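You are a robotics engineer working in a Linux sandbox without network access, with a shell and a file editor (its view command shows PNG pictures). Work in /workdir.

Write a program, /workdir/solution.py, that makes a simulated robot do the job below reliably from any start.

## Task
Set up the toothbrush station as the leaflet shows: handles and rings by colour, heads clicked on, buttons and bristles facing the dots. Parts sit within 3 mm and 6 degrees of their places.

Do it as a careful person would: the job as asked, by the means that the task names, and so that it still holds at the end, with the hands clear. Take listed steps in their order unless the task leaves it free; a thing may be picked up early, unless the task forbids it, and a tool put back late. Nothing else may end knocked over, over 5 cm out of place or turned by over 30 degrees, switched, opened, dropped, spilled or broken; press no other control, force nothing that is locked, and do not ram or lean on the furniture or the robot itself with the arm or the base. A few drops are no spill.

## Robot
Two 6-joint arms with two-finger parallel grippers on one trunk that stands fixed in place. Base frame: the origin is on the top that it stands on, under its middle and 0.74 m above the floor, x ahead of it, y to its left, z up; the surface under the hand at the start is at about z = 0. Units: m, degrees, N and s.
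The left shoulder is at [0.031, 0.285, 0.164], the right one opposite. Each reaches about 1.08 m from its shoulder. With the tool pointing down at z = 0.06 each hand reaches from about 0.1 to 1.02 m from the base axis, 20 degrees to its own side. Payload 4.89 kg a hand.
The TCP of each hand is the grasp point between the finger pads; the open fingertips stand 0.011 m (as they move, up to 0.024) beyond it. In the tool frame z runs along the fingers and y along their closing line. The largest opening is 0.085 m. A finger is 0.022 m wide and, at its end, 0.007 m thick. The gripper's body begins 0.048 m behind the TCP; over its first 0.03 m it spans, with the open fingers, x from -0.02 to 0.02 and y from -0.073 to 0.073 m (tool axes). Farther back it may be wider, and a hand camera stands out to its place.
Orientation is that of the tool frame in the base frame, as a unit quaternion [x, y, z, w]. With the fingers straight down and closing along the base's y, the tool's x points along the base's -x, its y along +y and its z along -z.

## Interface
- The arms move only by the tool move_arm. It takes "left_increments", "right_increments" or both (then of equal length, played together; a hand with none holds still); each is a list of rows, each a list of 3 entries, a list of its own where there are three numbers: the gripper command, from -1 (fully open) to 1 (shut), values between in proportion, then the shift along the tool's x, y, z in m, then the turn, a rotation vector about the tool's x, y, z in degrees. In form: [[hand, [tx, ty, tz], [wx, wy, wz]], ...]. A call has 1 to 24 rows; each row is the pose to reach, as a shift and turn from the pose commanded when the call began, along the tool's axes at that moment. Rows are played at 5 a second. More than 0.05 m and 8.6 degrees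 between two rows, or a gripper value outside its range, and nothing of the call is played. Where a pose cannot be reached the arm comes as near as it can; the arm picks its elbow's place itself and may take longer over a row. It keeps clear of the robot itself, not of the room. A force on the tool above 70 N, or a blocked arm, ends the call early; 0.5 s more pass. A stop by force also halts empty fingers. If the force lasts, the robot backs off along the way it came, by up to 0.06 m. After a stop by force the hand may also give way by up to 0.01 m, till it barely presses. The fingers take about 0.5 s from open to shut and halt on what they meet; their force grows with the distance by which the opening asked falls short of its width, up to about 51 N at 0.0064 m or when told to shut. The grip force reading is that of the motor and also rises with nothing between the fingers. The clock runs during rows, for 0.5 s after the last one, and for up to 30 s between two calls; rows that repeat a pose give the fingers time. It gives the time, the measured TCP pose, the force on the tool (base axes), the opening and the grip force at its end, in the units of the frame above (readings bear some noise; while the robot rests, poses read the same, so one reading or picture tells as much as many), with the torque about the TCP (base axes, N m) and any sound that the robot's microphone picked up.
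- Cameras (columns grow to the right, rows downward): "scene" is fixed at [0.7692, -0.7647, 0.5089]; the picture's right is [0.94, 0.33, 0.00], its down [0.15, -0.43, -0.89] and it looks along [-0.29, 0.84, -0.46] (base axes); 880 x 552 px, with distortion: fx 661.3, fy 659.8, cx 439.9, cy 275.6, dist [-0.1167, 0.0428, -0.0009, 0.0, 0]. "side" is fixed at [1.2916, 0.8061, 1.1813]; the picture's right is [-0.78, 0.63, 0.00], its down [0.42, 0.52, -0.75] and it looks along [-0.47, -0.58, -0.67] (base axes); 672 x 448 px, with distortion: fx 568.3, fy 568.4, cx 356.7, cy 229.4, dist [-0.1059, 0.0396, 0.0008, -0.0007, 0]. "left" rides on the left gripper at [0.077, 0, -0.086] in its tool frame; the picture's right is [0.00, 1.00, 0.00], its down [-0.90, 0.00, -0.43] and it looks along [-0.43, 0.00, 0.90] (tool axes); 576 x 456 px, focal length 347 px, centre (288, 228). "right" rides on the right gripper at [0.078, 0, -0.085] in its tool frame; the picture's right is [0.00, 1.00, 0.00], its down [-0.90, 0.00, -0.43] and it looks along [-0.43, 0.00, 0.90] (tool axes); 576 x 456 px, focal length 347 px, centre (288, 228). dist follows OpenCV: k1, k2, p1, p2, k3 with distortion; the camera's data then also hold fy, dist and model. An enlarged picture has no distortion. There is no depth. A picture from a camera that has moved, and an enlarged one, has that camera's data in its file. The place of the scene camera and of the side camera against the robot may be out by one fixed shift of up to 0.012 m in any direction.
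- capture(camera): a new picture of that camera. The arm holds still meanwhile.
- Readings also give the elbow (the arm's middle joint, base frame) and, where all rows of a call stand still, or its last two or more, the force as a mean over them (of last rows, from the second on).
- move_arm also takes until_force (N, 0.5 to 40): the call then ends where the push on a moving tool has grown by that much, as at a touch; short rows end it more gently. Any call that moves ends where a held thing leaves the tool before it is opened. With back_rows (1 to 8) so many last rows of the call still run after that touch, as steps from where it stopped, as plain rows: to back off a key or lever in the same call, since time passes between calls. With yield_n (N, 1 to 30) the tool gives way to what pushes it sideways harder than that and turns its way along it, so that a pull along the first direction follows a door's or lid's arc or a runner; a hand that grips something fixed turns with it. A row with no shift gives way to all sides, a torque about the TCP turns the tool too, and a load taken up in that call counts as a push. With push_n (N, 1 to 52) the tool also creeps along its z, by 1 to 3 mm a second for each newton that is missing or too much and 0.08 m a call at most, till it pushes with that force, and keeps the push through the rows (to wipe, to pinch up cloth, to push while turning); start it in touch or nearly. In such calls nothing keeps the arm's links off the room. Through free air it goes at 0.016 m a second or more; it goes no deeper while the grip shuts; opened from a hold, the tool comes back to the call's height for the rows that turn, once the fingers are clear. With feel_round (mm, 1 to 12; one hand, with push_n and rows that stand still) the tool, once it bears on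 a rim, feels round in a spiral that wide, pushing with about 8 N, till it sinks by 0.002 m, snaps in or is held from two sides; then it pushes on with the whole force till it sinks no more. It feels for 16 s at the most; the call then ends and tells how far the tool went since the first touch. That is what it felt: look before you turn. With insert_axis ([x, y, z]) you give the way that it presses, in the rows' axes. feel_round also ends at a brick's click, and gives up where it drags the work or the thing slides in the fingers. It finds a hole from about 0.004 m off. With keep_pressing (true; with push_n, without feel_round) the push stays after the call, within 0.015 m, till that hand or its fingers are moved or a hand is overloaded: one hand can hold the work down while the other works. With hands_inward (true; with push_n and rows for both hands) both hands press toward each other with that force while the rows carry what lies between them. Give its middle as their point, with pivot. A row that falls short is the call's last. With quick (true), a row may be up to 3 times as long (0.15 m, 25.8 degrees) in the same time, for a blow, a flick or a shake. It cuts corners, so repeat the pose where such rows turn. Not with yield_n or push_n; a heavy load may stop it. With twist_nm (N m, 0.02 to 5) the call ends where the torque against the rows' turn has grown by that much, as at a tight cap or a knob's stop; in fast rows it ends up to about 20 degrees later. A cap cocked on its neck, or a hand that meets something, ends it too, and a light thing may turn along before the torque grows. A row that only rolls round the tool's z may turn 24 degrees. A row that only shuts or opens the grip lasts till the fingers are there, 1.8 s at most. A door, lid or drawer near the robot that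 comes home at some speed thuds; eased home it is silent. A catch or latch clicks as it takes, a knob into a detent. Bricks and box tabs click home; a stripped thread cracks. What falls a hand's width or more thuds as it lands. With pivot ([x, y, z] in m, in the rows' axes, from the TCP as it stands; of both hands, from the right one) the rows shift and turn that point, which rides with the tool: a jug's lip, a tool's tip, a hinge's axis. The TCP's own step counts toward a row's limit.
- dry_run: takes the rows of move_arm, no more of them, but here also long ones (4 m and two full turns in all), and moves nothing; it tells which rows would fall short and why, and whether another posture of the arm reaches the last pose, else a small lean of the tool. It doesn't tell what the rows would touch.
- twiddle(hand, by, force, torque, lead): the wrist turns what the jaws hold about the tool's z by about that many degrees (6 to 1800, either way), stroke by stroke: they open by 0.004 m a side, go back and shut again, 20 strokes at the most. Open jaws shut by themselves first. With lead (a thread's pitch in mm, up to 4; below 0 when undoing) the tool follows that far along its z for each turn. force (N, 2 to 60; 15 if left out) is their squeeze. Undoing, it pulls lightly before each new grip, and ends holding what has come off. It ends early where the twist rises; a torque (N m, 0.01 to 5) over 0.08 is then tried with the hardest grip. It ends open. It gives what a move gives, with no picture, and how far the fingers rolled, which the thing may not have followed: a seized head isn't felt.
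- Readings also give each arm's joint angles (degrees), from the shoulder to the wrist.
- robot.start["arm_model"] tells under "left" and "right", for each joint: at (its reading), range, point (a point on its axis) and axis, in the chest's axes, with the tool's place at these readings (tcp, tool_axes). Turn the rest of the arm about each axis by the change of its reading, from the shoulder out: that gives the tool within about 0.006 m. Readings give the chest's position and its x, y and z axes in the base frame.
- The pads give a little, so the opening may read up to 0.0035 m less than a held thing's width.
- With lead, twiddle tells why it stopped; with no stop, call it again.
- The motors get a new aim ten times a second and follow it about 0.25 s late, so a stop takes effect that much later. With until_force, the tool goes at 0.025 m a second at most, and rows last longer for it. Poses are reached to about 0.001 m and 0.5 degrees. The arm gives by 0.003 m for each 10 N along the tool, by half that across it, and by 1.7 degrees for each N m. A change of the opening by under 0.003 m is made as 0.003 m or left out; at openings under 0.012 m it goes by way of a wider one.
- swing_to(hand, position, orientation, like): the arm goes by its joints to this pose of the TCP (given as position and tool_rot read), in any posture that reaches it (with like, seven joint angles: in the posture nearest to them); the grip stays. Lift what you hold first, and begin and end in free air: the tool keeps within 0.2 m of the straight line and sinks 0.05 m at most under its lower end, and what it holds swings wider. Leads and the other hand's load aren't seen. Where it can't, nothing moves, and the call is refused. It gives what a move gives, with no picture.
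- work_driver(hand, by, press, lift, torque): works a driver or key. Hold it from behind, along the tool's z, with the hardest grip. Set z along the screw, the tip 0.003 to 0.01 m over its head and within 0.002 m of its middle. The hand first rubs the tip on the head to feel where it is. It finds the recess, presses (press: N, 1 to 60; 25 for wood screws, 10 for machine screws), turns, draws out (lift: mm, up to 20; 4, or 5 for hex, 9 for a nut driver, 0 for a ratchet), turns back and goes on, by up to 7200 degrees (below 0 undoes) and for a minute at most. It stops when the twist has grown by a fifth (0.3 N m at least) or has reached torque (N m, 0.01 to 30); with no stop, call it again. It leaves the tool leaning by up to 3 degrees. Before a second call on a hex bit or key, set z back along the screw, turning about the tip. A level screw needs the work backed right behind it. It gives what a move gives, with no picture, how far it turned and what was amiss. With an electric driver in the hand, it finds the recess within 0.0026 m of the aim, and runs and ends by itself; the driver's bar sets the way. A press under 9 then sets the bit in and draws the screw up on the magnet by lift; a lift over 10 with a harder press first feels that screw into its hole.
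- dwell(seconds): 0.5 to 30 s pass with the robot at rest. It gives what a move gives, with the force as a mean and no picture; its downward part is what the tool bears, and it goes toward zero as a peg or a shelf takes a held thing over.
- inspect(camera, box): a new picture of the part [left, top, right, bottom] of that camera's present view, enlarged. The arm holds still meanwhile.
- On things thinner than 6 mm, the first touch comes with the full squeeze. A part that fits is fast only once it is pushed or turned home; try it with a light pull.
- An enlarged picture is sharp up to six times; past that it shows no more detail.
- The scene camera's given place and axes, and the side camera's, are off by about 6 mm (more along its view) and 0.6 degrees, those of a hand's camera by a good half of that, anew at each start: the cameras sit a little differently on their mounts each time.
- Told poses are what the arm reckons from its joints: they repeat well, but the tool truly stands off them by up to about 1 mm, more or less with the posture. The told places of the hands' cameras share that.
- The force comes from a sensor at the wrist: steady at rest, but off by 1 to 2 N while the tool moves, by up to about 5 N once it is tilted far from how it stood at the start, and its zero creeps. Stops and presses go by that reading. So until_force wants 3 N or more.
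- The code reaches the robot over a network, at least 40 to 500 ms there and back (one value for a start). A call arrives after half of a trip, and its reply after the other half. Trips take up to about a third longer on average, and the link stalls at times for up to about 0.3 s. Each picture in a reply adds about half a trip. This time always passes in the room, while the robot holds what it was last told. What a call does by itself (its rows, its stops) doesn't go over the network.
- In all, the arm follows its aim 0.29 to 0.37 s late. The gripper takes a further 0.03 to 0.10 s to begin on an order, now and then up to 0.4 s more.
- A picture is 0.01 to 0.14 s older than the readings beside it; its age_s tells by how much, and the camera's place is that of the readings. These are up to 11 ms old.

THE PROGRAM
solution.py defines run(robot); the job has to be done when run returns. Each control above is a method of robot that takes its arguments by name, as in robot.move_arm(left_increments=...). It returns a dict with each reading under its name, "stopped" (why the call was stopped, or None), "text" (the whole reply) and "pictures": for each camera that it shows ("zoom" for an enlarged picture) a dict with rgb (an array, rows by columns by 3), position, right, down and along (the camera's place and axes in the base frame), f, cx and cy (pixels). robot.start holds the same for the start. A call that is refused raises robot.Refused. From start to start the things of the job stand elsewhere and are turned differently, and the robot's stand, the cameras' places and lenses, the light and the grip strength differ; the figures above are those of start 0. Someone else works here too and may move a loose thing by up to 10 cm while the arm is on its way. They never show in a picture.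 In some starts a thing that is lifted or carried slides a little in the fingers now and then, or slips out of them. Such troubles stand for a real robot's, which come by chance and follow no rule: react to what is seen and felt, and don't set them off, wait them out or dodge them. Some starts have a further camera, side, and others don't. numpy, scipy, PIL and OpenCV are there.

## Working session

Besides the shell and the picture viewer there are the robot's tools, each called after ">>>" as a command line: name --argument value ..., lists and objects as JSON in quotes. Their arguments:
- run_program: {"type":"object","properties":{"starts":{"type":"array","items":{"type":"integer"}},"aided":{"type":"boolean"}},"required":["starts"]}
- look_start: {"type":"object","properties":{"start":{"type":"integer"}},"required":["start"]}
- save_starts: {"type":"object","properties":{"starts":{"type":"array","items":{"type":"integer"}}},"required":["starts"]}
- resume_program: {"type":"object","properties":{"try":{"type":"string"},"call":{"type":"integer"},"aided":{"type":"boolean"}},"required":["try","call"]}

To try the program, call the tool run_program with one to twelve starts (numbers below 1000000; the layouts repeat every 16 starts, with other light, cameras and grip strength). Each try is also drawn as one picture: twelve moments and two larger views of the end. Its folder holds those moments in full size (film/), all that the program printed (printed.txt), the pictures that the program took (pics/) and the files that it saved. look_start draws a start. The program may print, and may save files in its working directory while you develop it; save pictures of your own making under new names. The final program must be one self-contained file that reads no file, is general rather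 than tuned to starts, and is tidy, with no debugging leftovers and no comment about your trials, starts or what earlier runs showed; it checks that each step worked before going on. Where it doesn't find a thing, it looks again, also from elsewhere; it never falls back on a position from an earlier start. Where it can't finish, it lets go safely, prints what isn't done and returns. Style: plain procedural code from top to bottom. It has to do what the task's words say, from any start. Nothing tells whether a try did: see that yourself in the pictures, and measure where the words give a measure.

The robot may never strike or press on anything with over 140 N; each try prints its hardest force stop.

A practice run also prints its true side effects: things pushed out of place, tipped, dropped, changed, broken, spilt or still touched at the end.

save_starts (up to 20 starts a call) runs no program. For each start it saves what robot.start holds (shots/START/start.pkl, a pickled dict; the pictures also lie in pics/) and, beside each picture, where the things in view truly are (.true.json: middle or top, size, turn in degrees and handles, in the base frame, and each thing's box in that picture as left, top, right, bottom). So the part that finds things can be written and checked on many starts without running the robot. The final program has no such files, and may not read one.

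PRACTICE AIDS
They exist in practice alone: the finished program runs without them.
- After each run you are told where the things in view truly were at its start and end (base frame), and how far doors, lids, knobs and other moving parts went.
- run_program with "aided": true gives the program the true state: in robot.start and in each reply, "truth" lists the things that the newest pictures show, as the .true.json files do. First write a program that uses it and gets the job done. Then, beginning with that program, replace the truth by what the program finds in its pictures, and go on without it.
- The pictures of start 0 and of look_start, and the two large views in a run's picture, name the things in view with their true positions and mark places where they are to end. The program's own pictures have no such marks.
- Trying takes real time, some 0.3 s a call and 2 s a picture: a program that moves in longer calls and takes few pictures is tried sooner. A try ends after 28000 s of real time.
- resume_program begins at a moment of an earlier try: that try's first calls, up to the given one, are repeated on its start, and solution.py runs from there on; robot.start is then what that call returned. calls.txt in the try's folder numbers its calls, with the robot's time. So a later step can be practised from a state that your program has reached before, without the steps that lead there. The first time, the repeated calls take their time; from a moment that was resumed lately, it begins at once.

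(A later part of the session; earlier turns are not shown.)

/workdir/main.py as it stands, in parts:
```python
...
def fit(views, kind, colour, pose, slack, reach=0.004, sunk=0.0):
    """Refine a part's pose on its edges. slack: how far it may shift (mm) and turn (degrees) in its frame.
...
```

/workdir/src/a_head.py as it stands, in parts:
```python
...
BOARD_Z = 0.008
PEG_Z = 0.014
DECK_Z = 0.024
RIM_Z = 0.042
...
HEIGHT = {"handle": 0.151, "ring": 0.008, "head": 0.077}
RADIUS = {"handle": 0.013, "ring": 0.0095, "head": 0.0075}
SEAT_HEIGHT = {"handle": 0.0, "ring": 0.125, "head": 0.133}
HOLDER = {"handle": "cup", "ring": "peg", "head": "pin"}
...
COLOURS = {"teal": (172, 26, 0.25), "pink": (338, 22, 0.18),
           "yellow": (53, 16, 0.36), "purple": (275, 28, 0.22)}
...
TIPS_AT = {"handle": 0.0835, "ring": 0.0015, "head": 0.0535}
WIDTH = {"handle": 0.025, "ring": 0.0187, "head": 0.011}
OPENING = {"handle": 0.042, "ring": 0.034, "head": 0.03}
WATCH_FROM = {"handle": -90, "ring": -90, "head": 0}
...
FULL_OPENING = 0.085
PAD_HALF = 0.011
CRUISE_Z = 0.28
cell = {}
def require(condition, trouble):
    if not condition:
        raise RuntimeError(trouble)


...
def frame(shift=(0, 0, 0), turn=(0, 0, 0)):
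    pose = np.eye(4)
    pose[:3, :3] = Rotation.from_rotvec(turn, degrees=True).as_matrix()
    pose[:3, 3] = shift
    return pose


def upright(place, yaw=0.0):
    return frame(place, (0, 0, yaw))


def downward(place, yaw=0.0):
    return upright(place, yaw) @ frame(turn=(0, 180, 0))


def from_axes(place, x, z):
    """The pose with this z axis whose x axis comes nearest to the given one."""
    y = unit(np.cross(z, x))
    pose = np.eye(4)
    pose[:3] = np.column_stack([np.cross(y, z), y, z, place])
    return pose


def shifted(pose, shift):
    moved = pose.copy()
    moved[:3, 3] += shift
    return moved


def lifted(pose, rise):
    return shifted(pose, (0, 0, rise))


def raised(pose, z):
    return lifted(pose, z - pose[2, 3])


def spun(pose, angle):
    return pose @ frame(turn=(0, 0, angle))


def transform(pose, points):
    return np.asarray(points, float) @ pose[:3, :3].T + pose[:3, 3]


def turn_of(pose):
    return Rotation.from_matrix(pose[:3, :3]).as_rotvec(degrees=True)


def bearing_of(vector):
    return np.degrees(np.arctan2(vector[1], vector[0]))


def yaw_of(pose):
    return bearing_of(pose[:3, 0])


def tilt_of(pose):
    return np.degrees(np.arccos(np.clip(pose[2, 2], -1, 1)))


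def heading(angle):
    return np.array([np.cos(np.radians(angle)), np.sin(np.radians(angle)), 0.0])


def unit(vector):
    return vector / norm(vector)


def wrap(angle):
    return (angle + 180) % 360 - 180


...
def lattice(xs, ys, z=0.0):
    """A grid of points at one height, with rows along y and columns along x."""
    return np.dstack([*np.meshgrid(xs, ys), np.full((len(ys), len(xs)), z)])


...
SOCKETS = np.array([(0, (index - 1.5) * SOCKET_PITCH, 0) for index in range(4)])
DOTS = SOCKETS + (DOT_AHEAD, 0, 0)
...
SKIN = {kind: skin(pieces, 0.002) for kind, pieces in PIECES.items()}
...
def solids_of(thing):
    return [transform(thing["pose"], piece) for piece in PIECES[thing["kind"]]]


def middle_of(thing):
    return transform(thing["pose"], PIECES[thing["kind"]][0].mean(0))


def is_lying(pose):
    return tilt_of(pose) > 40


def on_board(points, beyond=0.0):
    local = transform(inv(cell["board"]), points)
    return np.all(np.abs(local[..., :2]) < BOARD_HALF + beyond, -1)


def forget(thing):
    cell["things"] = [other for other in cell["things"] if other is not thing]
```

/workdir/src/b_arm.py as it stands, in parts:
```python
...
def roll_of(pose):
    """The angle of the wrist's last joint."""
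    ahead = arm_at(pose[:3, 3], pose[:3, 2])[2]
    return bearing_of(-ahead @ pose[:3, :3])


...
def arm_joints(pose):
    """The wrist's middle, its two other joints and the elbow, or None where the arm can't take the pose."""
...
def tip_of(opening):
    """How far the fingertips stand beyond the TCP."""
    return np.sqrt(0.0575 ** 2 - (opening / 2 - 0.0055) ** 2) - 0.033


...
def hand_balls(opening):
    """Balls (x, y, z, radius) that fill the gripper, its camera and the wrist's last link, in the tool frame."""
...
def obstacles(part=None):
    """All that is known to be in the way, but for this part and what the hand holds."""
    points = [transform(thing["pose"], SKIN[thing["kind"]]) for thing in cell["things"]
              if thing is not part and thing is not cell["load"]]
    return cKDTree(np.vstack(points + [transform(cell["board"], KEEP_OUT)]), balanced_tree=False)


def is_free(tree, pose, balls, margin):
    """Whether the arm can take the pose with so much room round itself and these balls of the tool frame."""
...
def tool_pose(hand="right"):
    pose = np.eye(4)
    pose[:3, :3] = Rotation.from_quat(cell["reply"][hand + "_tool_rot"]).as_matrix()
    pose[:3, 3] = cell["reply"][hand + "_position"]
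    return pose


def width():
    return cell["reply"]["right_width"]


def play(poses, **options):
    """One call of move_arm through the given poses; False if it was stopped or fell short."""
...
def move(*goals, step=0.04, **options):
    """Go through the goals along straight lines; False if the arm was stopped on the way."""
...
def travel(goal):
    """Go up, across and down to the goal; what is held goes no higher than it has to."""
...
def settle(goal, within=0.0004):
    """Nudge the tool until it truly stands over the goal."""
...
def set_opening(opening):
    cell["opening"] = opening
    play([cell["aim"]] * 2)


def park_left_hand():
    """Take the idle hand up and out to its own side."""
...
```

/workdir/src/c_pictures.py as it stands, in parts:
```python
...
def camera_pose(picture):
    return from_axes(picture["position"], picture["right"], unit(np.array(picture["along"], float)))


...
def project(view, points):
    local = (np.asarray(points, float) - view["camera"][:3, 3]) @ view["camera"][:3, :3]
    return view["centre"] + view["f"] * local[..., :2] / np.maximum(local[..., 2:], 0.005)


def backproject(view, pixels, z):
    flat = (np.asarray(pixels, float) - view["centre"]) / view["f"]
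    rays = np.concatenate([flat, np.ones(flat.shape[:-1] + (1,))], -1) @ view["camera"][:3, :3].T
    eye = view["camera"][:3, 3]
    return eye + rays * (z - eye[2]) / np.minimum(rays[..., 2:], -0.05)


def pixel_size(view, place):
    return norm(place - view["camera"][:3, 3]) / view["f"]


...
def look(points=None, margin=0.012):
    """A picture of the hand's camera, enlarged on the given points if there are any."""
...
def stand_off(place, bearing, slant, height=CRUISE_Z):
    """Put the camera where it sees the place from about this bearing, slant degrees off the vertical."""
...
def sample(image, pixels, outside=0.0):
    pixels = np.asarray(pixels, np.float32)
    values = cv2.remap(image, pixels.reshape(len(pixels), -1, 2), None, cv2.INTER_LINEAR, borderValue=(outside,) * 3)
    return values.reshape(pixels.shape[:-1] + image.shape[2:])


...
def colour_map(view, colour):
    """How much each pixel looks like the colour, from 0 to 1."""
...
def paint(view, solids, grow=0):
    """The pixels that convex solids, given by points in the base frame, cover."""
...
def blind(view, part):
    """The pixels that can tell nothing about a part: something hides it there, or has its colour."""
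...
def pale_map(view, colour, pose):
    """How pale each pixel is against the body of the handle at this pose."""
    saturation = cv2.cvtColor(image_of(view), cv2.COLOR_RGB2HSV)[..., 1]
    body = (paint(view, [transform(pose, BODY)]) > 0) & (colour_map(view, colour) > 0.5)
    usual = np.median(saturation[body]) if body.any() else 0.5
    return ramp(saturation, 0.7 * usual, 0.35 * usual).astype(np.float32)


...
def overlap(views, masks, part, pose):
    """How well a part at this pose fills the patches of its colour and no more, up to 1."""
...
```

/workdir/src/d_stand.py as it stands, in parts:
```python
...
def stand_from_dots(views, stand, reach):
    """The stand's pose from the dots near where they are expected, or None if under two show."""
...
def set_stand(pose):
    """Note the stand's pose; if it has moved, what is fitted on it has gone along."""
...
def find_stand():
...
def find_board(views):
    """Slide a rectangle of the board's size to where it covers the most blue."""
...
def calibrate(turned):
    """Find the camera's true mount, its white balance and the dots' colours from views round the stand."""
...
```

```bash
cd /workdir; cat > src/e_parts.py <<'EOF'
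# ---------------------------------------------------------------- finding the loose parts

def loose(kind, colour=None):
    return [thing for thing in cell["things"]
            if thing["kind"] == kind and colour in (None, thing["colour"]) and "seat" not in thing]


def patches(view, kind, colour):
    """The pixels of each patch of the colour that could be such a part and that nothing known explains."""
    above_all = {"kind": kind, "colour": colour, "pose": upright(view["camera"][:3, 3])}
    explained = blind(view, above_all) | paint(view, solids_of(cell["stand"])[-4:], 2)
    mask = (colour_map(view, colour) > 0.5).astype(np.uint8) & (1 - explained)
    count, labels, stats, middles = cv2.connectedComponentsWithStats(mask)
    side_area, found = 2 * RADIUS[kind] * max(2 * RADIUS[kind], HEIGHT[kind]), []
    for k in range(1, count):
        place = backproject(view, middles[k], 0.03)
        if on_board(place, 0.08) and 0.08 < stats[k, cv2.CC_STAT_AREA] * pixel_size(view, place) ** 2 / side_area < 2:
            found.append(np.argwhere(labels == k)[:, ::-1])
    return found


def standing_guesses(view, kind, pixels):
    levels = (BOARD_Z, PEG_Z, DECK_Z) if kind == "ring" else (BOARD_Z, DECK_Z)
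    yaws = yaw_of(cell["stand"]["pose"]) + np.arange(0, 360, 30 if kind == "head" else 360)
    return [raised(upright(backproject(view, pixels.mean(0), level + share * HEIGHT[kind]), yaw), level)
            for level, share, yaw in product(levels, (0.3, 0.45, 0.6), yaws)]


def lying_guesses(view, kind, pixels):
    guesses = []
    for level in (BOARD_Z, DECK_Z, RIM_Z):
        points = backproject(view, pixels, level + RADIUS[kind])
        long_way = bearing_of(np.linalg.eigh(np.cov(points[:, :2].T))[1][:, 1])
        turns = range(0, 180, 20) if kind == "ring" else (0, 180)
        shares, slopes = ((0.5,), (0,)) if kind == "ring" else ((0.3, 0.4, 0.5), (0, 0.25, -0.25))
        for turn, share, slope in product(turns, shares, slopes):
            axis = unit(heading(long_way + turn) + (0, 0, slope))
            guesses.append(from_axes(points.mean(0) - share * HEIGHT[kind] * axis, UP, axis))
    return guesses


def fit_loose(views, part, pose):
    """Fit a guess freely; if it then nearly stands on the board, a peg or the stand, set it right on that."""
    kind = part["kind"]
    spin = 20 * (kind == "head" and not is_lying(pose))
    pose = fit(views, part, pose, (8, 8, 8, 6, 6, spin), 0.008, HEIGHT[kind] / 2)[0]
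    middle = middle_of(dict(part, pose=pose))
    x, y, _ = transform(inv(cell["stand"]["pose"]), middle)
    levels = [DECK_Z] if abs(x) < 0.04 and abs(y) < 0.125 else [BOARD_Z * on_board(middle)] + [PEG_Z] * (kind == "ring")
    level = min(levels, key=lambda z: abs(z - pose[2, 3]))
    if tilt_of(pose) < (20 if kind == "ring" else 5) and abs(level - pose[2, 3]) < 0.008:
        pose = fit(views, part, upright((*middle[:2], level), yaw_of(pose)), (4, 4, 0, 0, 0, spin))[0]
    return pose


def explain(views, view, kind, colour, pixels):
    """The part that fits a patch best, standing or lying, and its score."""
    part = {"kind": kind, "colour": colour, "pose": upright(backproject(view, pixels.mean(0), BOARD_Z))}
    masks, best = [blind(other, part) for other in views], (0.0, part)
    for guesses in (standing_guesses, lying_guesses):
        guess = max(guesses(view, kind, pixels), key=lambda pose: overlap(views, masks, part, pose))
        found = dict(part, pose=fit_loose(views, part, guess))
        score = overlap(views, [blind(other, found) for other in views], found, found["pose"])
        if score - 0.05 * is_lying(found["pose"]) > best[0] and on_board(middle_of(found), 0.03):
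            best = score, found
        if best[0] > 0.7:
            break
    return best


def spot_parts(views, kind, colour, count):
    """Note up to so many more parts of this kind and colour that the pictures show."""
    sightings = [(view, pixels) for view in views for pixels in patches(view, kind, colour)]
    found = []
    for view, pixels in sorted(sightings, key=lambda sighting: -len(sighting[1]))[:40]:
        sure = paint(view, [solid for score, part in found if score > 0.6 for solid in solids_of(part)], 3)
        if sample(sure, pixels).mean() < 0.5:
            found.append(explain(views, view, kind, colour, pixels))
    chosen = []
    for score, part in sorted(found, key=lambda entry: -entry[0]):
        if score > 0.4 and all(norm(middle_of(part) - middle_of(other)) > 0.014 for other in chosen):
            chosen.append(part)
    cell["things"] += chosen[:count]
    return chosen[:count]


def count_of(kind, colour=None):
    kinds = {"handle": ("handle", "ringed"), "ring": ("ring", "ringed"), "head": ("head",)}[kind]
    return sum(thing["kind"] in kinds and colour in (None, thing["colour"]) for thing in cell["things"])


def survey(wanted_kind, wanted_colour):
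    """Look along the board for the stand and all loose parts; from further sides while one that matters is missing."""
    first = len(cell["things"]) == 1
    for thing in [thing for kind in HEIGHT for thing in loose(kind)]:
        forget(thing)
    cell["opening"] = FULL_OPENING
    for bearing in (180, 0, 90, -90):
        views = []
        for y in (0.24, 0.12, 0, -0.12, -0.24):
            stand_off(transform(cell["board"], (0, y, 0)), yaw_of(cell["board"]) + bearing, 17, 0.33)
            views.append(look())
        if bearing == 180:
            stand = stand_from_dots(views, cell["stand"]["pose"], 0.012)
            set_stand(find_stand() if stand is None else stand)
            if first:
                find_board(views)
        for kind, colour in [*product(("handle", "ring"), COLOURS), ("head", "white")]:
            missing = (4 if kind == "head" else 1) - count_of(kind, colour)
            for part in spot_parts(views, kind, colour, missing) if missing > 0 else []:
                if first and tilt_of(part["pose"]) < 1:
                    cell["things"].append({"kind": HOLDER[kind], "colour": "", "pose": raised(part["pose"], BOARD_Z)})
        if loose(wanted_kind, wanted_colour) and count_of("handle") == 4:
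            break


def is_on_holder(part):
    return tilt_of(part["pose"]) < 1 and any(norm((holder["pose"] - part["pose"])[:2, 3]) < 0.003
                                             for holder in loose(HOLDER[part["kind"]]))


def look_closer(part):
    """Find a part anew in enlarged pictures from both its sides."""
    points, views = np.vstack(solids_of(part)), []
    across = bearing_of(part["pose"][:3, 2]) + 90 if is_lying(part["pose"]) else yaw_of(cell["board"]) + 90
    for bearing in (across, across + 180):
        stand_off(points.mean(0), bearing, 24)
        views.append(look(points, 0.025))
    forget(part)
    found = spot_parts(views, part["kind"], part["colour"], 1)
    require(found, "it isn't where it was seen")
    return found[0]


EOF
cat > src/f_hand.py <<'EOF'
# ---------------------------------------------------------------- picking up and putting down

def grip_on(kind, height, lean=0.0, side=0):
    """The tool's pose in a part's frame: the jaws close along its y, with their tips at this height.

    The hand leans toward the part's x; its camera is on that side too, or with side 180 on the other.
    """
    return frame((0, 0, height), (0, lean, 0)) @ downward((0, 0, 0), side + 180) @ frame((0, 0, -tip_of(WIDTH[kind])))


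def grips_for(part):
    """Ways to grip a part, the handiest first: its pose, spun to suit, and the tool's pose in that frame."""
    kind, pose = part["kind"], part["pose"]
    if is_lying(pose):
        pose = from_axes(pose[:3, 3], UP, pose[:3, 2])
        return [(spun(pose, spin), shifted(grip_on(kind, LYING_TIPS_AT[kind], lean, side), (back, 0, 0)))
                for (lean, side), spin, back in product(((45, 0), (60, 180), (35, 0), (90, 0), (90, 180)),
                                                        (0, 15, -15), (-0.002, 0, 0.002))]
    spins, sides = ((0,), (0, 180)) if kind == "head" else (WATCH_FROM[kind] + np.arange(-180, 180, 15), (0,))
    options = sorted(product(spins, sides, (0, 12, 24, 36, -12, -24)),
                     key=lambda o: abs(o[0] - WATCH_FROM[kind]) / 15 + o[1] / 10 + max(o[2], -2 * o[2]))
    return [(spun(pose, spin), grip_on(kind, TIPS_AT[kind] + PAD_HALF * abs(np.sin(np.radians(lean))), lean, side))
            for spin, side, lean in options]


def has_room(tree, goal, opening, margin):
    """Whether the open hand can come straight down to the goal."""
    balls = hand_balls(opening)
    return all(is_free(tree, lifted(goal, rise), balls, margin) for rise in (0, 0.01, 0.025, 0.045, 0.07, 0.1, 0.14))


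def choose_grip(part):
    tree, grips = obstacles(part), grips_for(part)
    for margin, narrower in ((0.005, 0.0), (0.002, 0.004), (0.0005, 0.007)):
        for pose, grip in grips:
            if has_room(tree, pose @ grip, OPENING[part["kind"]] - narrower, margin):
                part["pose"], cell["opening"] = pose, OPENING[part["kind"]] - narrower
                return grip
    raise RuntimeError("there is no room to grip it")


def close_at(goal, expected):
    require(move(goal, step=0.005, until_force=6), "the fingers met something")
    settle(goal)
    set_opening(0.0)
    require(abs(width() - expected) < 0.003, "the fingers didn't close on it as they should")


def release():
    """Open the fingers and take the hand straight up."""
    cell["load"] = None
    if cell["opening"] == 0:
        set_opening(min(FULL_OPENING, max(0.03, width() + 0.015)))
    move(raised(cell["aim"], max(CRUISE_Z, cell["aim"][2, 3] + 0.04)))


def pick(part):
    """Look at a part from just above it, grip it, lift it and see how it hangs."""
    kind, lying = part["kind"], is_lying(part["pose"])
    grip = choose_grip(part)
    rise = 0.04 if lying else HEIGHT[kind] - TIPS_AT[kind] + 0.016

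    def hover():
        return shifted(part["pose"] @ grip, rise * (UP if lying else part["pose"][:3, 2]))

    travel(hover())
    for _ in range(3):
        view = look(np.vstack(solids_of(part)))
        slack = (0, 4, 4, 4, 0, 0) if lying else (5, 5, 0, 0, 0, 20 * (kind == "head"))
        pose, quality = fit([view], part, part["pose"], slack, 0.006, HEIGHT[kind] / 2)
        require(quality > 0.4 and overlap([view], [blind(view, part)], part, pose) > 0.3, "it isn't where it was seen")
        change, part["pose"] = inv(part["pose"]) @ pose, pose
        require(arm_joints(hover()), "it is out of reach")
        require(move(hover()), "the arm was stopped on its way")
        if norm(change[:3, 3]) < 0.004 and norm(turn_of(change)) < 8:
            break
    close_at(part["pose"] @ grip, 2 * RADIUS[kind] if lying else WIDTH[kind])
    held = inv(tool_pose()) @ part["pose"]
    cell.update(load=part, held=shifted(held, (0, -held[1, 3], 0)), gripped=width())
    require(move(lifted(cell["aim"], 0.04), step=0.01), "it can't be lifted")
    check_hold(look(np.vstack(solids_of(part)), 0.015))


def check_hold(view):
    """Measure how the part lies in the fingers: it may have slid or turned there."""
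    part, expected = cell["load"], view["tool"] @ cell["held"]
    pivot = HEIGHT[part["kind"]] / 2
    slides = np.arange(0, HEIGHT[part["kind"]] / 4, 0.007)
    fits = [fit([view], part, lifted(expected, -slide), (3, 1, 4, 1, 5, 0), 0.005, pivot) for slide in slides]
    pose, quality = fits[int(np.argmax([quality + 0.03 * (k == 0) for k, (_, quality) in enumerate(fits)]))]
    steady, steady_quality = fit([view], part, expected, (1.5, 1.5, 0, 0, 0, 0), 0.003)
    if steady_quality > quality - 0.05:
        pose, quality = steady, steady_quality
    require(quality > 0.3, "it can't be made out in the fingers")
    part["pose"], cell["held"] = pose, inv(view["tool"]) @ pose


def lower(goal, start, beyond):
    """Line up so far above the goal, then go down until something is touched, at most so far beyond it."""
    if move(lifted(goal, start), step=0.005, until_force=5):
        settle(goal)
        move(raised(cell["aim"], goal[2, 3] - beyond), step=0.002, until_force=4)


def set_down():
    """Stand what is held on a free spot of the board; if the grip doesn't allow that, lay it there."""
    part, tree, grip = cell["load"], obstacles(), inv(cell["held"])
    kind, board = part["kind"], cell["board"]
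    spots = transform(board, lattice(np.arange(-0.07, 0.07, 0.01), np.arange(-0.2, 0.27, 0.02)).reshape(-1, 3))
    room = np.minimum(tree.query(spots + 0.01 * UP)[0], 0.05) - 0.03 * norm(spots - middle_of(part), axis=1)
    spots = spots[np.argsort(-room)[:40]]
    overhang = -min(0, transform(grip, hand_balls(width())[:, :3])[:, 2].min())
    yaws = sorted(range(0, 360, 30), key=lambda yaw: abs(roll_of(upright(spots[0], yaw) @ grip) - roll_of(cell["aim"])))
    poses = [upright(spot + (overhang + 0.003) * UP, yaw) for spot, yaw in product(spots, yaws)]
    poses += [from_axes(spot + (RADIUS[kind] + 0.004) * UP - HEIGHT[kind] / 2 * board[:3, 1], UP, board[:3, 1])
              for spot in spots]
    for pose in poses:
        if has_room(tree, pose @ grip, OPENING[kind], 0.01) and tree.query(transform(pose, SKIN[kind]))[0].min() > 0.015:
            travel(lifted(pose @ grip, 0.04))
            check_hold(look(np.vstack(solids_of(part)), 0.015))
            lower(pose @ inv(cell["held"]), 0.008, 0.006)
            return release()
    raise RuntimeError("there is no room to put it down")


def fetch(kind, colour, attempt):
    """Get a part into the fingers the right way up; one that lies is stood up first."""
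    parts = sorted(loose(kind, colour), key=lambda part: (is_lying(part["pose"]), part["pose"][1, 3]))
    require(parts, "it can't be found")
    part = parts[attempt // 2 % len(parts)]
    for _ in range(4):
        part = part if is_on_holder(part) else look_closer(part)
        pick(part)
        if not is_lying(part["pose"]):
            return
        set_down()
    raise RuntimeError("it doesn't stay standing")


EOF
cat > src/g_job.py <<'EOF'
# ---------------------------------------------------------------- fitting the parts

def fitted(index, *kinds):
    return next((thing for thing in cell["things"] if thing.get("seat") == index and thing["kind"] in kinds), None)


def handle_in(index):
    return fitted(index, "handle", "ringed")


def seat_of(index, kind):
    """Where a part belongs: a handle in its socket, a ring or head on the handle as that stands."""
    stand = cell["stand"]["pose"]
    base = stand @ frame(SOCKETS[index]) if kind == "handle" else handle_in(index)["pose"]
    return upright(transform(base, (0, 0, SEAT_HEIGHT[kind])), yaw_of(stand))


def find_handle(view, index, slack=(3, 3, 0, 0.3, 0.3, 0)):
    """Measure where a handle stands in its socket; if it doesn't, that brush is begun anew."""
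    handle = handle_in(index)
    pose, quality = fit([view], handle, handle["pose"], slack, 0.004, 0.1)
    if quality < 0.4 or norm((pose - seat_of(index, "handle"))[:3, 3]) > 0.005:
        for thing in [thing for thing in cell["things"] if thing.get("seat") == index]:
            del thing["seat"]
        handle["kind"] = "handle"
        cell["done"] -= {(kind, index) for kind in HEIGHT}
        raise RuntimeError("the handle isn't in its socket")
    handle["pose"] = pose


def choose_turn(index, kind):
    """How to turn the held part on its seat so that the hand has room; a head has hardly any choice."""
    tree = obstacles(handle_in(index))
    turns = (0, -1, 1, -2, 2, -3, 3) if kind == "head" else sorted(range(-180, 180, 15), key=abs)
    for margin, turn in product((0.005, 0.001), WATCH_FROM[kind] + np.array(turns)):
        if has_room(tree, spun(seat_of(index, kind), turn) @ inv(cell["held"]), OPENING[kind], margin):
            return turn
    raise RuntimeError("the hand has no room at its place")


def press(limit):
    """Push down in short steps until the head snaps on or the force passes the limit, then ease off."""
    lowest = cell["aim"][2, 3] - 0.02
    for _ in range(16):
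        if cell["snapped"] or cell["reply"]["right_contact_force"][2] > limit or tool_pose()[2, 3] < lowest:
            break
        play([lifted(cell["aim"], -0.0015), lifted(cell["aim"], -0.003)])
    play([raised(cell["aim"], tool_pose()[2, 3] - 0.001)] * 2)


def goes_on(seat, turn):
    """Lower the held part to its seat; False if it lands on an edge instead."""
    part = cell["load"]
    kind, cell["snapped"] = part["kind"], False
    lower(spun(seat, turn) @ inv(cell["held"]), ENTRY[kind] + 0.005, 0.004)
    if kind != "head":
        return part["pose"][2, 3] - seat[2, 3] < ENTRY[kind] / 2
    press(15)
    if part["pose"][2, 3] - seat[2, 3] > 0.0155:
        check_hold(look(np.vstack(solids_of(part))))
        if part["pose"][2, 3] - seat[2, 3] > 0.0155:
            return False
    press(55)
    part["clicked"] = cell["snapped"]
    return True


def fit_on(index):
    """Carry the held part behind the row to its seat, line it up by eye and put it on."""
    part = cell["load"]
    kind = part["kind"]
    turn = choose_turn(index, kind)

    def hover():
        return lifted(spun(seat_of(index, kind), turn), HOVER[kind]) @ inv(cell["held"])

    travel(raised(shifted(hover(), -0.075 * cell["stand"]["pose"][:3, 0]), cell["aim"][2, 3]), descend=False)
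    if kind == "handle":
        stand = stand_from_dots([look(transform(cell["stand"]["pose"], DOTS), 0.02)], cell["stand"]["pose"], 0.006)
        require(stand is not None, "the stand isn't where it was seen")
        set_stand(stand)
    for aside in ((0, 0), (0, 0), (1, 0), (-1, 0), (0, 1), (0, -1)):
        travel(hover())
        seat = seat_of(index, kind)
        view = look(np.vstack(solids_of(part) + [transform(seat, [(0, 0, -0.04 * (kind != "handle"))])]), 0.015)
        check_hold(view)
        if kind != "handle":
            find_handle(view, index)
        seat = seat_of(index, kind)
        if goes_on(shifted(seat, np.array([*aside, 0]) * RADIUS[kind] / 6), turn):
            release()
            part.update(pose=seat, seat=index)
            if kind == "ring":
                forget(part)
                handle_in(index)["kind"] = "ringed"
            return
    raise RuntimeError("it doesn't go on")


# ---------------------------------------------------------------- checking and finishing

def front_view(index, top):
    """A picture of a brush from the side of the dots, from its button up to this height."""
    pose = seat_of(index, "handle")
    stand_off(transform(pose, (0, 0, top - 0.04)), yaw_of(pose), 33, 0.13 + top)
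    return look(transform(pose, [(0, 0, 0.04), (0, 0, top)]), 0.02)


def button_angle(view, handle):
    """By how much the button is turned from the dots, or None if it doesn't show."""
    pale = pale_map(view, handle["colour"], handle["pose"])

    def contrast(pose):
        face, band = (sample(pale, project(view, transform(pose, points))) for points in (BUTTON_FACE, BUTTON_BAND))
        return face.mean() - band.mean()

    facing = bearing_of((view["camera"] - handle["pose"])[:3, 3]) - yaw_of(handle["pose"])
    guess = max((lifted(spun(handle["pose"], facing + turn), rise)
                 for turn, rise in product(range(-66, 67, 2), (-0.002, 0, 0.002))), key=contrast)
    pose, quality = fit([view], handle, guess, (0, 0, 1.5, 0, 0, 10), 0.002, kind="button")
    return wrap(yaw_of(pose) - yaw_of(cell["stand"]["pose"])) if contrast(guess) > 0.45 and quality > 0.35 else None


def regrip(index, kind, pose, turns):
    """Grip a part where it sits, turned the first way that leaves room for all these turns; returns the tool's poses."""
    tree = obstacles(fitted(index, "head") if kind == "head" else handle_in(index))
    for side in (WATCH_FROM[kind], WATCH_FROM[kind] + 180):
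        goals = [spun(pose, side + turn) @ grip_on(kind, TIPS_AT[kind]) for turn in turns]
        if all(has_room(tree, goal, OPENING[kind], 0.002) for goal in goals):
            cell["opening"] = OPENING[kind]
            travel(lifted(goals[0], 0.085 if kind == "handle" else 0.04))
            close_at(goals[0], WIDTH[kind])
            return goals
    raise RuntimeError("there is no room to grip it")


def finish_handle(index):
    """Turn the handle in its socket until its button faces the dot; False if it isn't in the socket."""
    for handle in loose("handle", cell["colours"][index]):
        if norm((handle["pose"] - seat_of(index, "handle"))[:3, 3]) < 0.004:
            handle.update(pose=upright(handle["pose"][:3, 3], yaw_of(cell["stand"]["pose"])), seat=index)
    if not handle_in(index):
        return False
    for allowed in (2, 2, 2, 2, 2, 3, 4):
        view = front_view(index, HEIGHT["handle"])
        find_handle(view, index)
        angle = button_angle(view, handle_in(index))
        if angle is not None and abs(angle) < allowed:
            return True
        stroke = 90 if angle is None else -angle
        require(move(*regrip(index, "handle", handle_in(index)["pose"], np.linspace(-0.5, 0.5, 3) * stroke)[1:]),
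                "it doesn't turn")
        release()
    raise RuntimeError("its button doesn't face the dot")


def finish_ring(index):
    """See that the ring lies on the handle's shoulder, and centre it if it is stuck above; False if it isn't there."""
    handle = handle_in(index)
    for turn in (40, -40, None):
        view = front_view(index, HEIGHT["handle"])
        find_handle(view, index, (0, 3, 0, 0.3, 0, 0))
        pose = from_axes(handle["pose"][:3, 3], (view["camera"] - handle["pose"])[:3, 3], handle["pose"][:3, 2])
        covered, proud = (sample(colour_map(view, handle["colour"]), project(view, transform(pose, points))).mean()
                          for points in (COLLAR_WALL, OVER_RING))
        handle["kind"] = "ringed" if max(covered, proud) > 0.5 else "handle"
        if handle["kind"] == "handle":
            return False
        if proud < 0.4:
            return finish_handle(index)
        require(turn, "it doesn't lie on the handle's shoulder")
        regrip(index, "ring", seat_of(index, "ring"), [turn])
        release()


def finish_head(index):
    """See that the head is on and faces the dot, and press it home if it hasn't clicked; False if it isn't there."""
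    seat = seat_of(index, "head")
    if not fitted(index, "head"):
        cell["things"].append({"kind": "head", "colour": "white", "pose": seat, "seat": index, "clicked": False})
    head = fitted(index, "head")
    for pressed in (False, True):
        view = front_view(index, SEAT_HEIGHT["head"] + HEIGHT["head"])
        fits = [fit([view], head, lifted(seat, rise), (0.3, 1.5, 3, 0.5, 0, 10), 0.003) for rise in (0, 0.006, 0.012)]
        head["pose"] = max(fits, key=lambda entry: entry[1])[0]
        if overlap([view], [blind(view, head)], head, head["pose"]) < 0.35:
            forget(head)
            return False
        if head["clicked"] or (pressed and head["pose"][2, 3] - seat[2, 3] < 0.0025):
            require(abs(wrap(yaw_of(head["pose"]) - yaw_of(seat))) < 6, "its bristles don't face the dot")
            return True
        require(not pressed, "it doesn't click on")
        regrip(index, "head", head["pose"], [0])
        cell["snapped"] = False
        press(55)
        head["clicked"] = cell["snapped"]
        release()


# ---------------------------------------------------------------- the job

def do_step(kind, index, attempt):
    """Fit one part. After a failure it may have come to sit in its place, so that is looked at first."""
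    finish = {"handle": finish_handle, "ring": finish_ring, "head": finish_head}[kind]
    colour = "white" if kind == "head" else cell["colours"][index]
    if cell["unsure"] or not loose(kind, colour):
        survey(kind, colour)
        cell["unsure"] = False
    if attempt == 0 or not finish(index):
        fetch(kind, colour, attempt)
        fit_on(index)
        require(finish(index), "it didn't stay in its place")


def let_go():
    """After a failure: put down what is held, at worst right below, and take the hand up."""
    for put_down in (set_down, lambda: move(lifted(cell["aim"], -0.25), step=0.005, until_force=4)):
        try:
            if cell["load"]:
                put_down()
        except (RuntimeError, cell["robot"].Refused) as trouble:
            print(f"While putting a part down: {trouble}.")
    release()


def next_step(attempts):
    """The first step in the leaflet's order that is still to do and can be done."""
    for (before, kind), index in product(zip((None, *HEIGHT), HEIGHT), (3, 2, 1, 0)):
        ready = before is None or (before, index) in cell["done"]
        if ready and (kind, index) not in cell["done"] and attempts[kind, index] < ATTEMPTS:
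            return kind, index
    return None


def run(robot):
    stand = {"kind": "stand", "colour": "white", "pose": upright((0.5, 0, DECK_Z))}
    cell.update(robot=robot, reply=robot.start, stand=stand, things=[stand], colours=[], done=set(), unsure=True,
                load=None, opening=FULL_OPENING, snapped=False, gain=np.ones(3, np.float32), blue=0.2)
    mount = inv(tool_pose()) @ camera_pose(robot.start["pictures"]["right"])
    cell.update(aim=tool_pose(), told_mount=mount, mount=mount,
                shoulder=np.add(robot.start["chest position"], robot.start["arm_model"]["right"]["joints"][0]["point"]),
                least_swing=min(robot.start["right_joint angles"][0], -6))
    park_left_hand()

    for turned in (0, 20, -20):
        try:
            calibrate(turned)
            break
        except (RuntimeError, robot.Refused) as trouble:
            print(f"While looking at the stand: {trouble}.")
    else:
        print("Nothing is done: the stand could not be measured.")
        return

    attempts = dict.fromkeys(product(HEIGHT, range(4)), 0)
    while step := next_step(attempts):
        attempts[step] += 1
        try:
            do_step(*step, attempts[step] - 1)
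            cell["done"].add(step)
        except (RuntimeError, robot.Refused) as trouble:
            print(f"The {step[0]} of the {cell['colours'][step[1]]} brush: {trouble}.")
            cell["unsure"] = True
            let_go()

    move(raised(cell["aim"], 0.38))
    left = [f"the {kind} of the {cell['colours'][index]} brush" for kind, index in attempts
            if (kind, index) not in cell["done"]]
    print(f"Not done: {', '.join(left)}." if left else "The station is set up.")
EOF
python3 - <<'EOF'
import pickle
s=pickle.load(open('/workdir/shots/3/start.pkl','rb'))
print([k for k in s])
print(s['arm_model']['right'])
print(s['chest position'], s['right_joint angles'])
EOF
```

```text
['stopped', 'text', 'time', 'left_position', 'left_tool_rot', 'left_contact_force', 'left_ft_torque', 'left_width', 'left_finger_force', 'left_joint angles', 'left_elbow', 'right_position', 'right_tool_rot', 'right_contact_force', 'right_ft_torque', 'right_width', 'right_finger_force', 'right_joint angles', 'right_elbow', 'chest position', 'chest axes', 'pictures', 'arm_model']
{'at': [-8.13, -16.54, 0.0, 105.61, 89.11, 89.93, -8.13], 'range': [[-170.0, 170.0], [-95.0, 112.0], [0.0, 0.0], [2.0, 164.0], [-66.0, 273.0], [-170.0, 170.0], [-175.0, 175.0]], 'point': [[0.06, -0.42, 0.0], [0.0795, -0.2834, 0.0], [0.0795, -0.2834, 0.0], [-0.0588, -0.396, 0.4074], [0.3292, -0.4514, 0.4138], [0.3472, -0.3256, 0.4138], [0.4463, -0.3397, 0.3139]], 'axis': [[0.0, 0.0, 1.0], [0.1413, 0.99, 0.0], [0.0, 0.0, 0.0], [0.1413, 0.99, 0.0], [-0.1413, -0.99, 0.0], [-0.99, 0.1413, -0.0007], [0.0009, 0.0011, -1.0]], 'slides': [False, False, False, False, False, False, False], 'tcp': [0.4464, -0.3395, 0.1718], 'tool_axes': [[-1.0, -0.0001, -0.0009], [-0.0001, 1.0, 0.0011], [0.0009, 0.0011, -1.0]]}
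[0.0, 0.0002, 0.1638] [-8.1, -16.5, 0.0, 105.6, 89.1, 89.9, -8.1]
```

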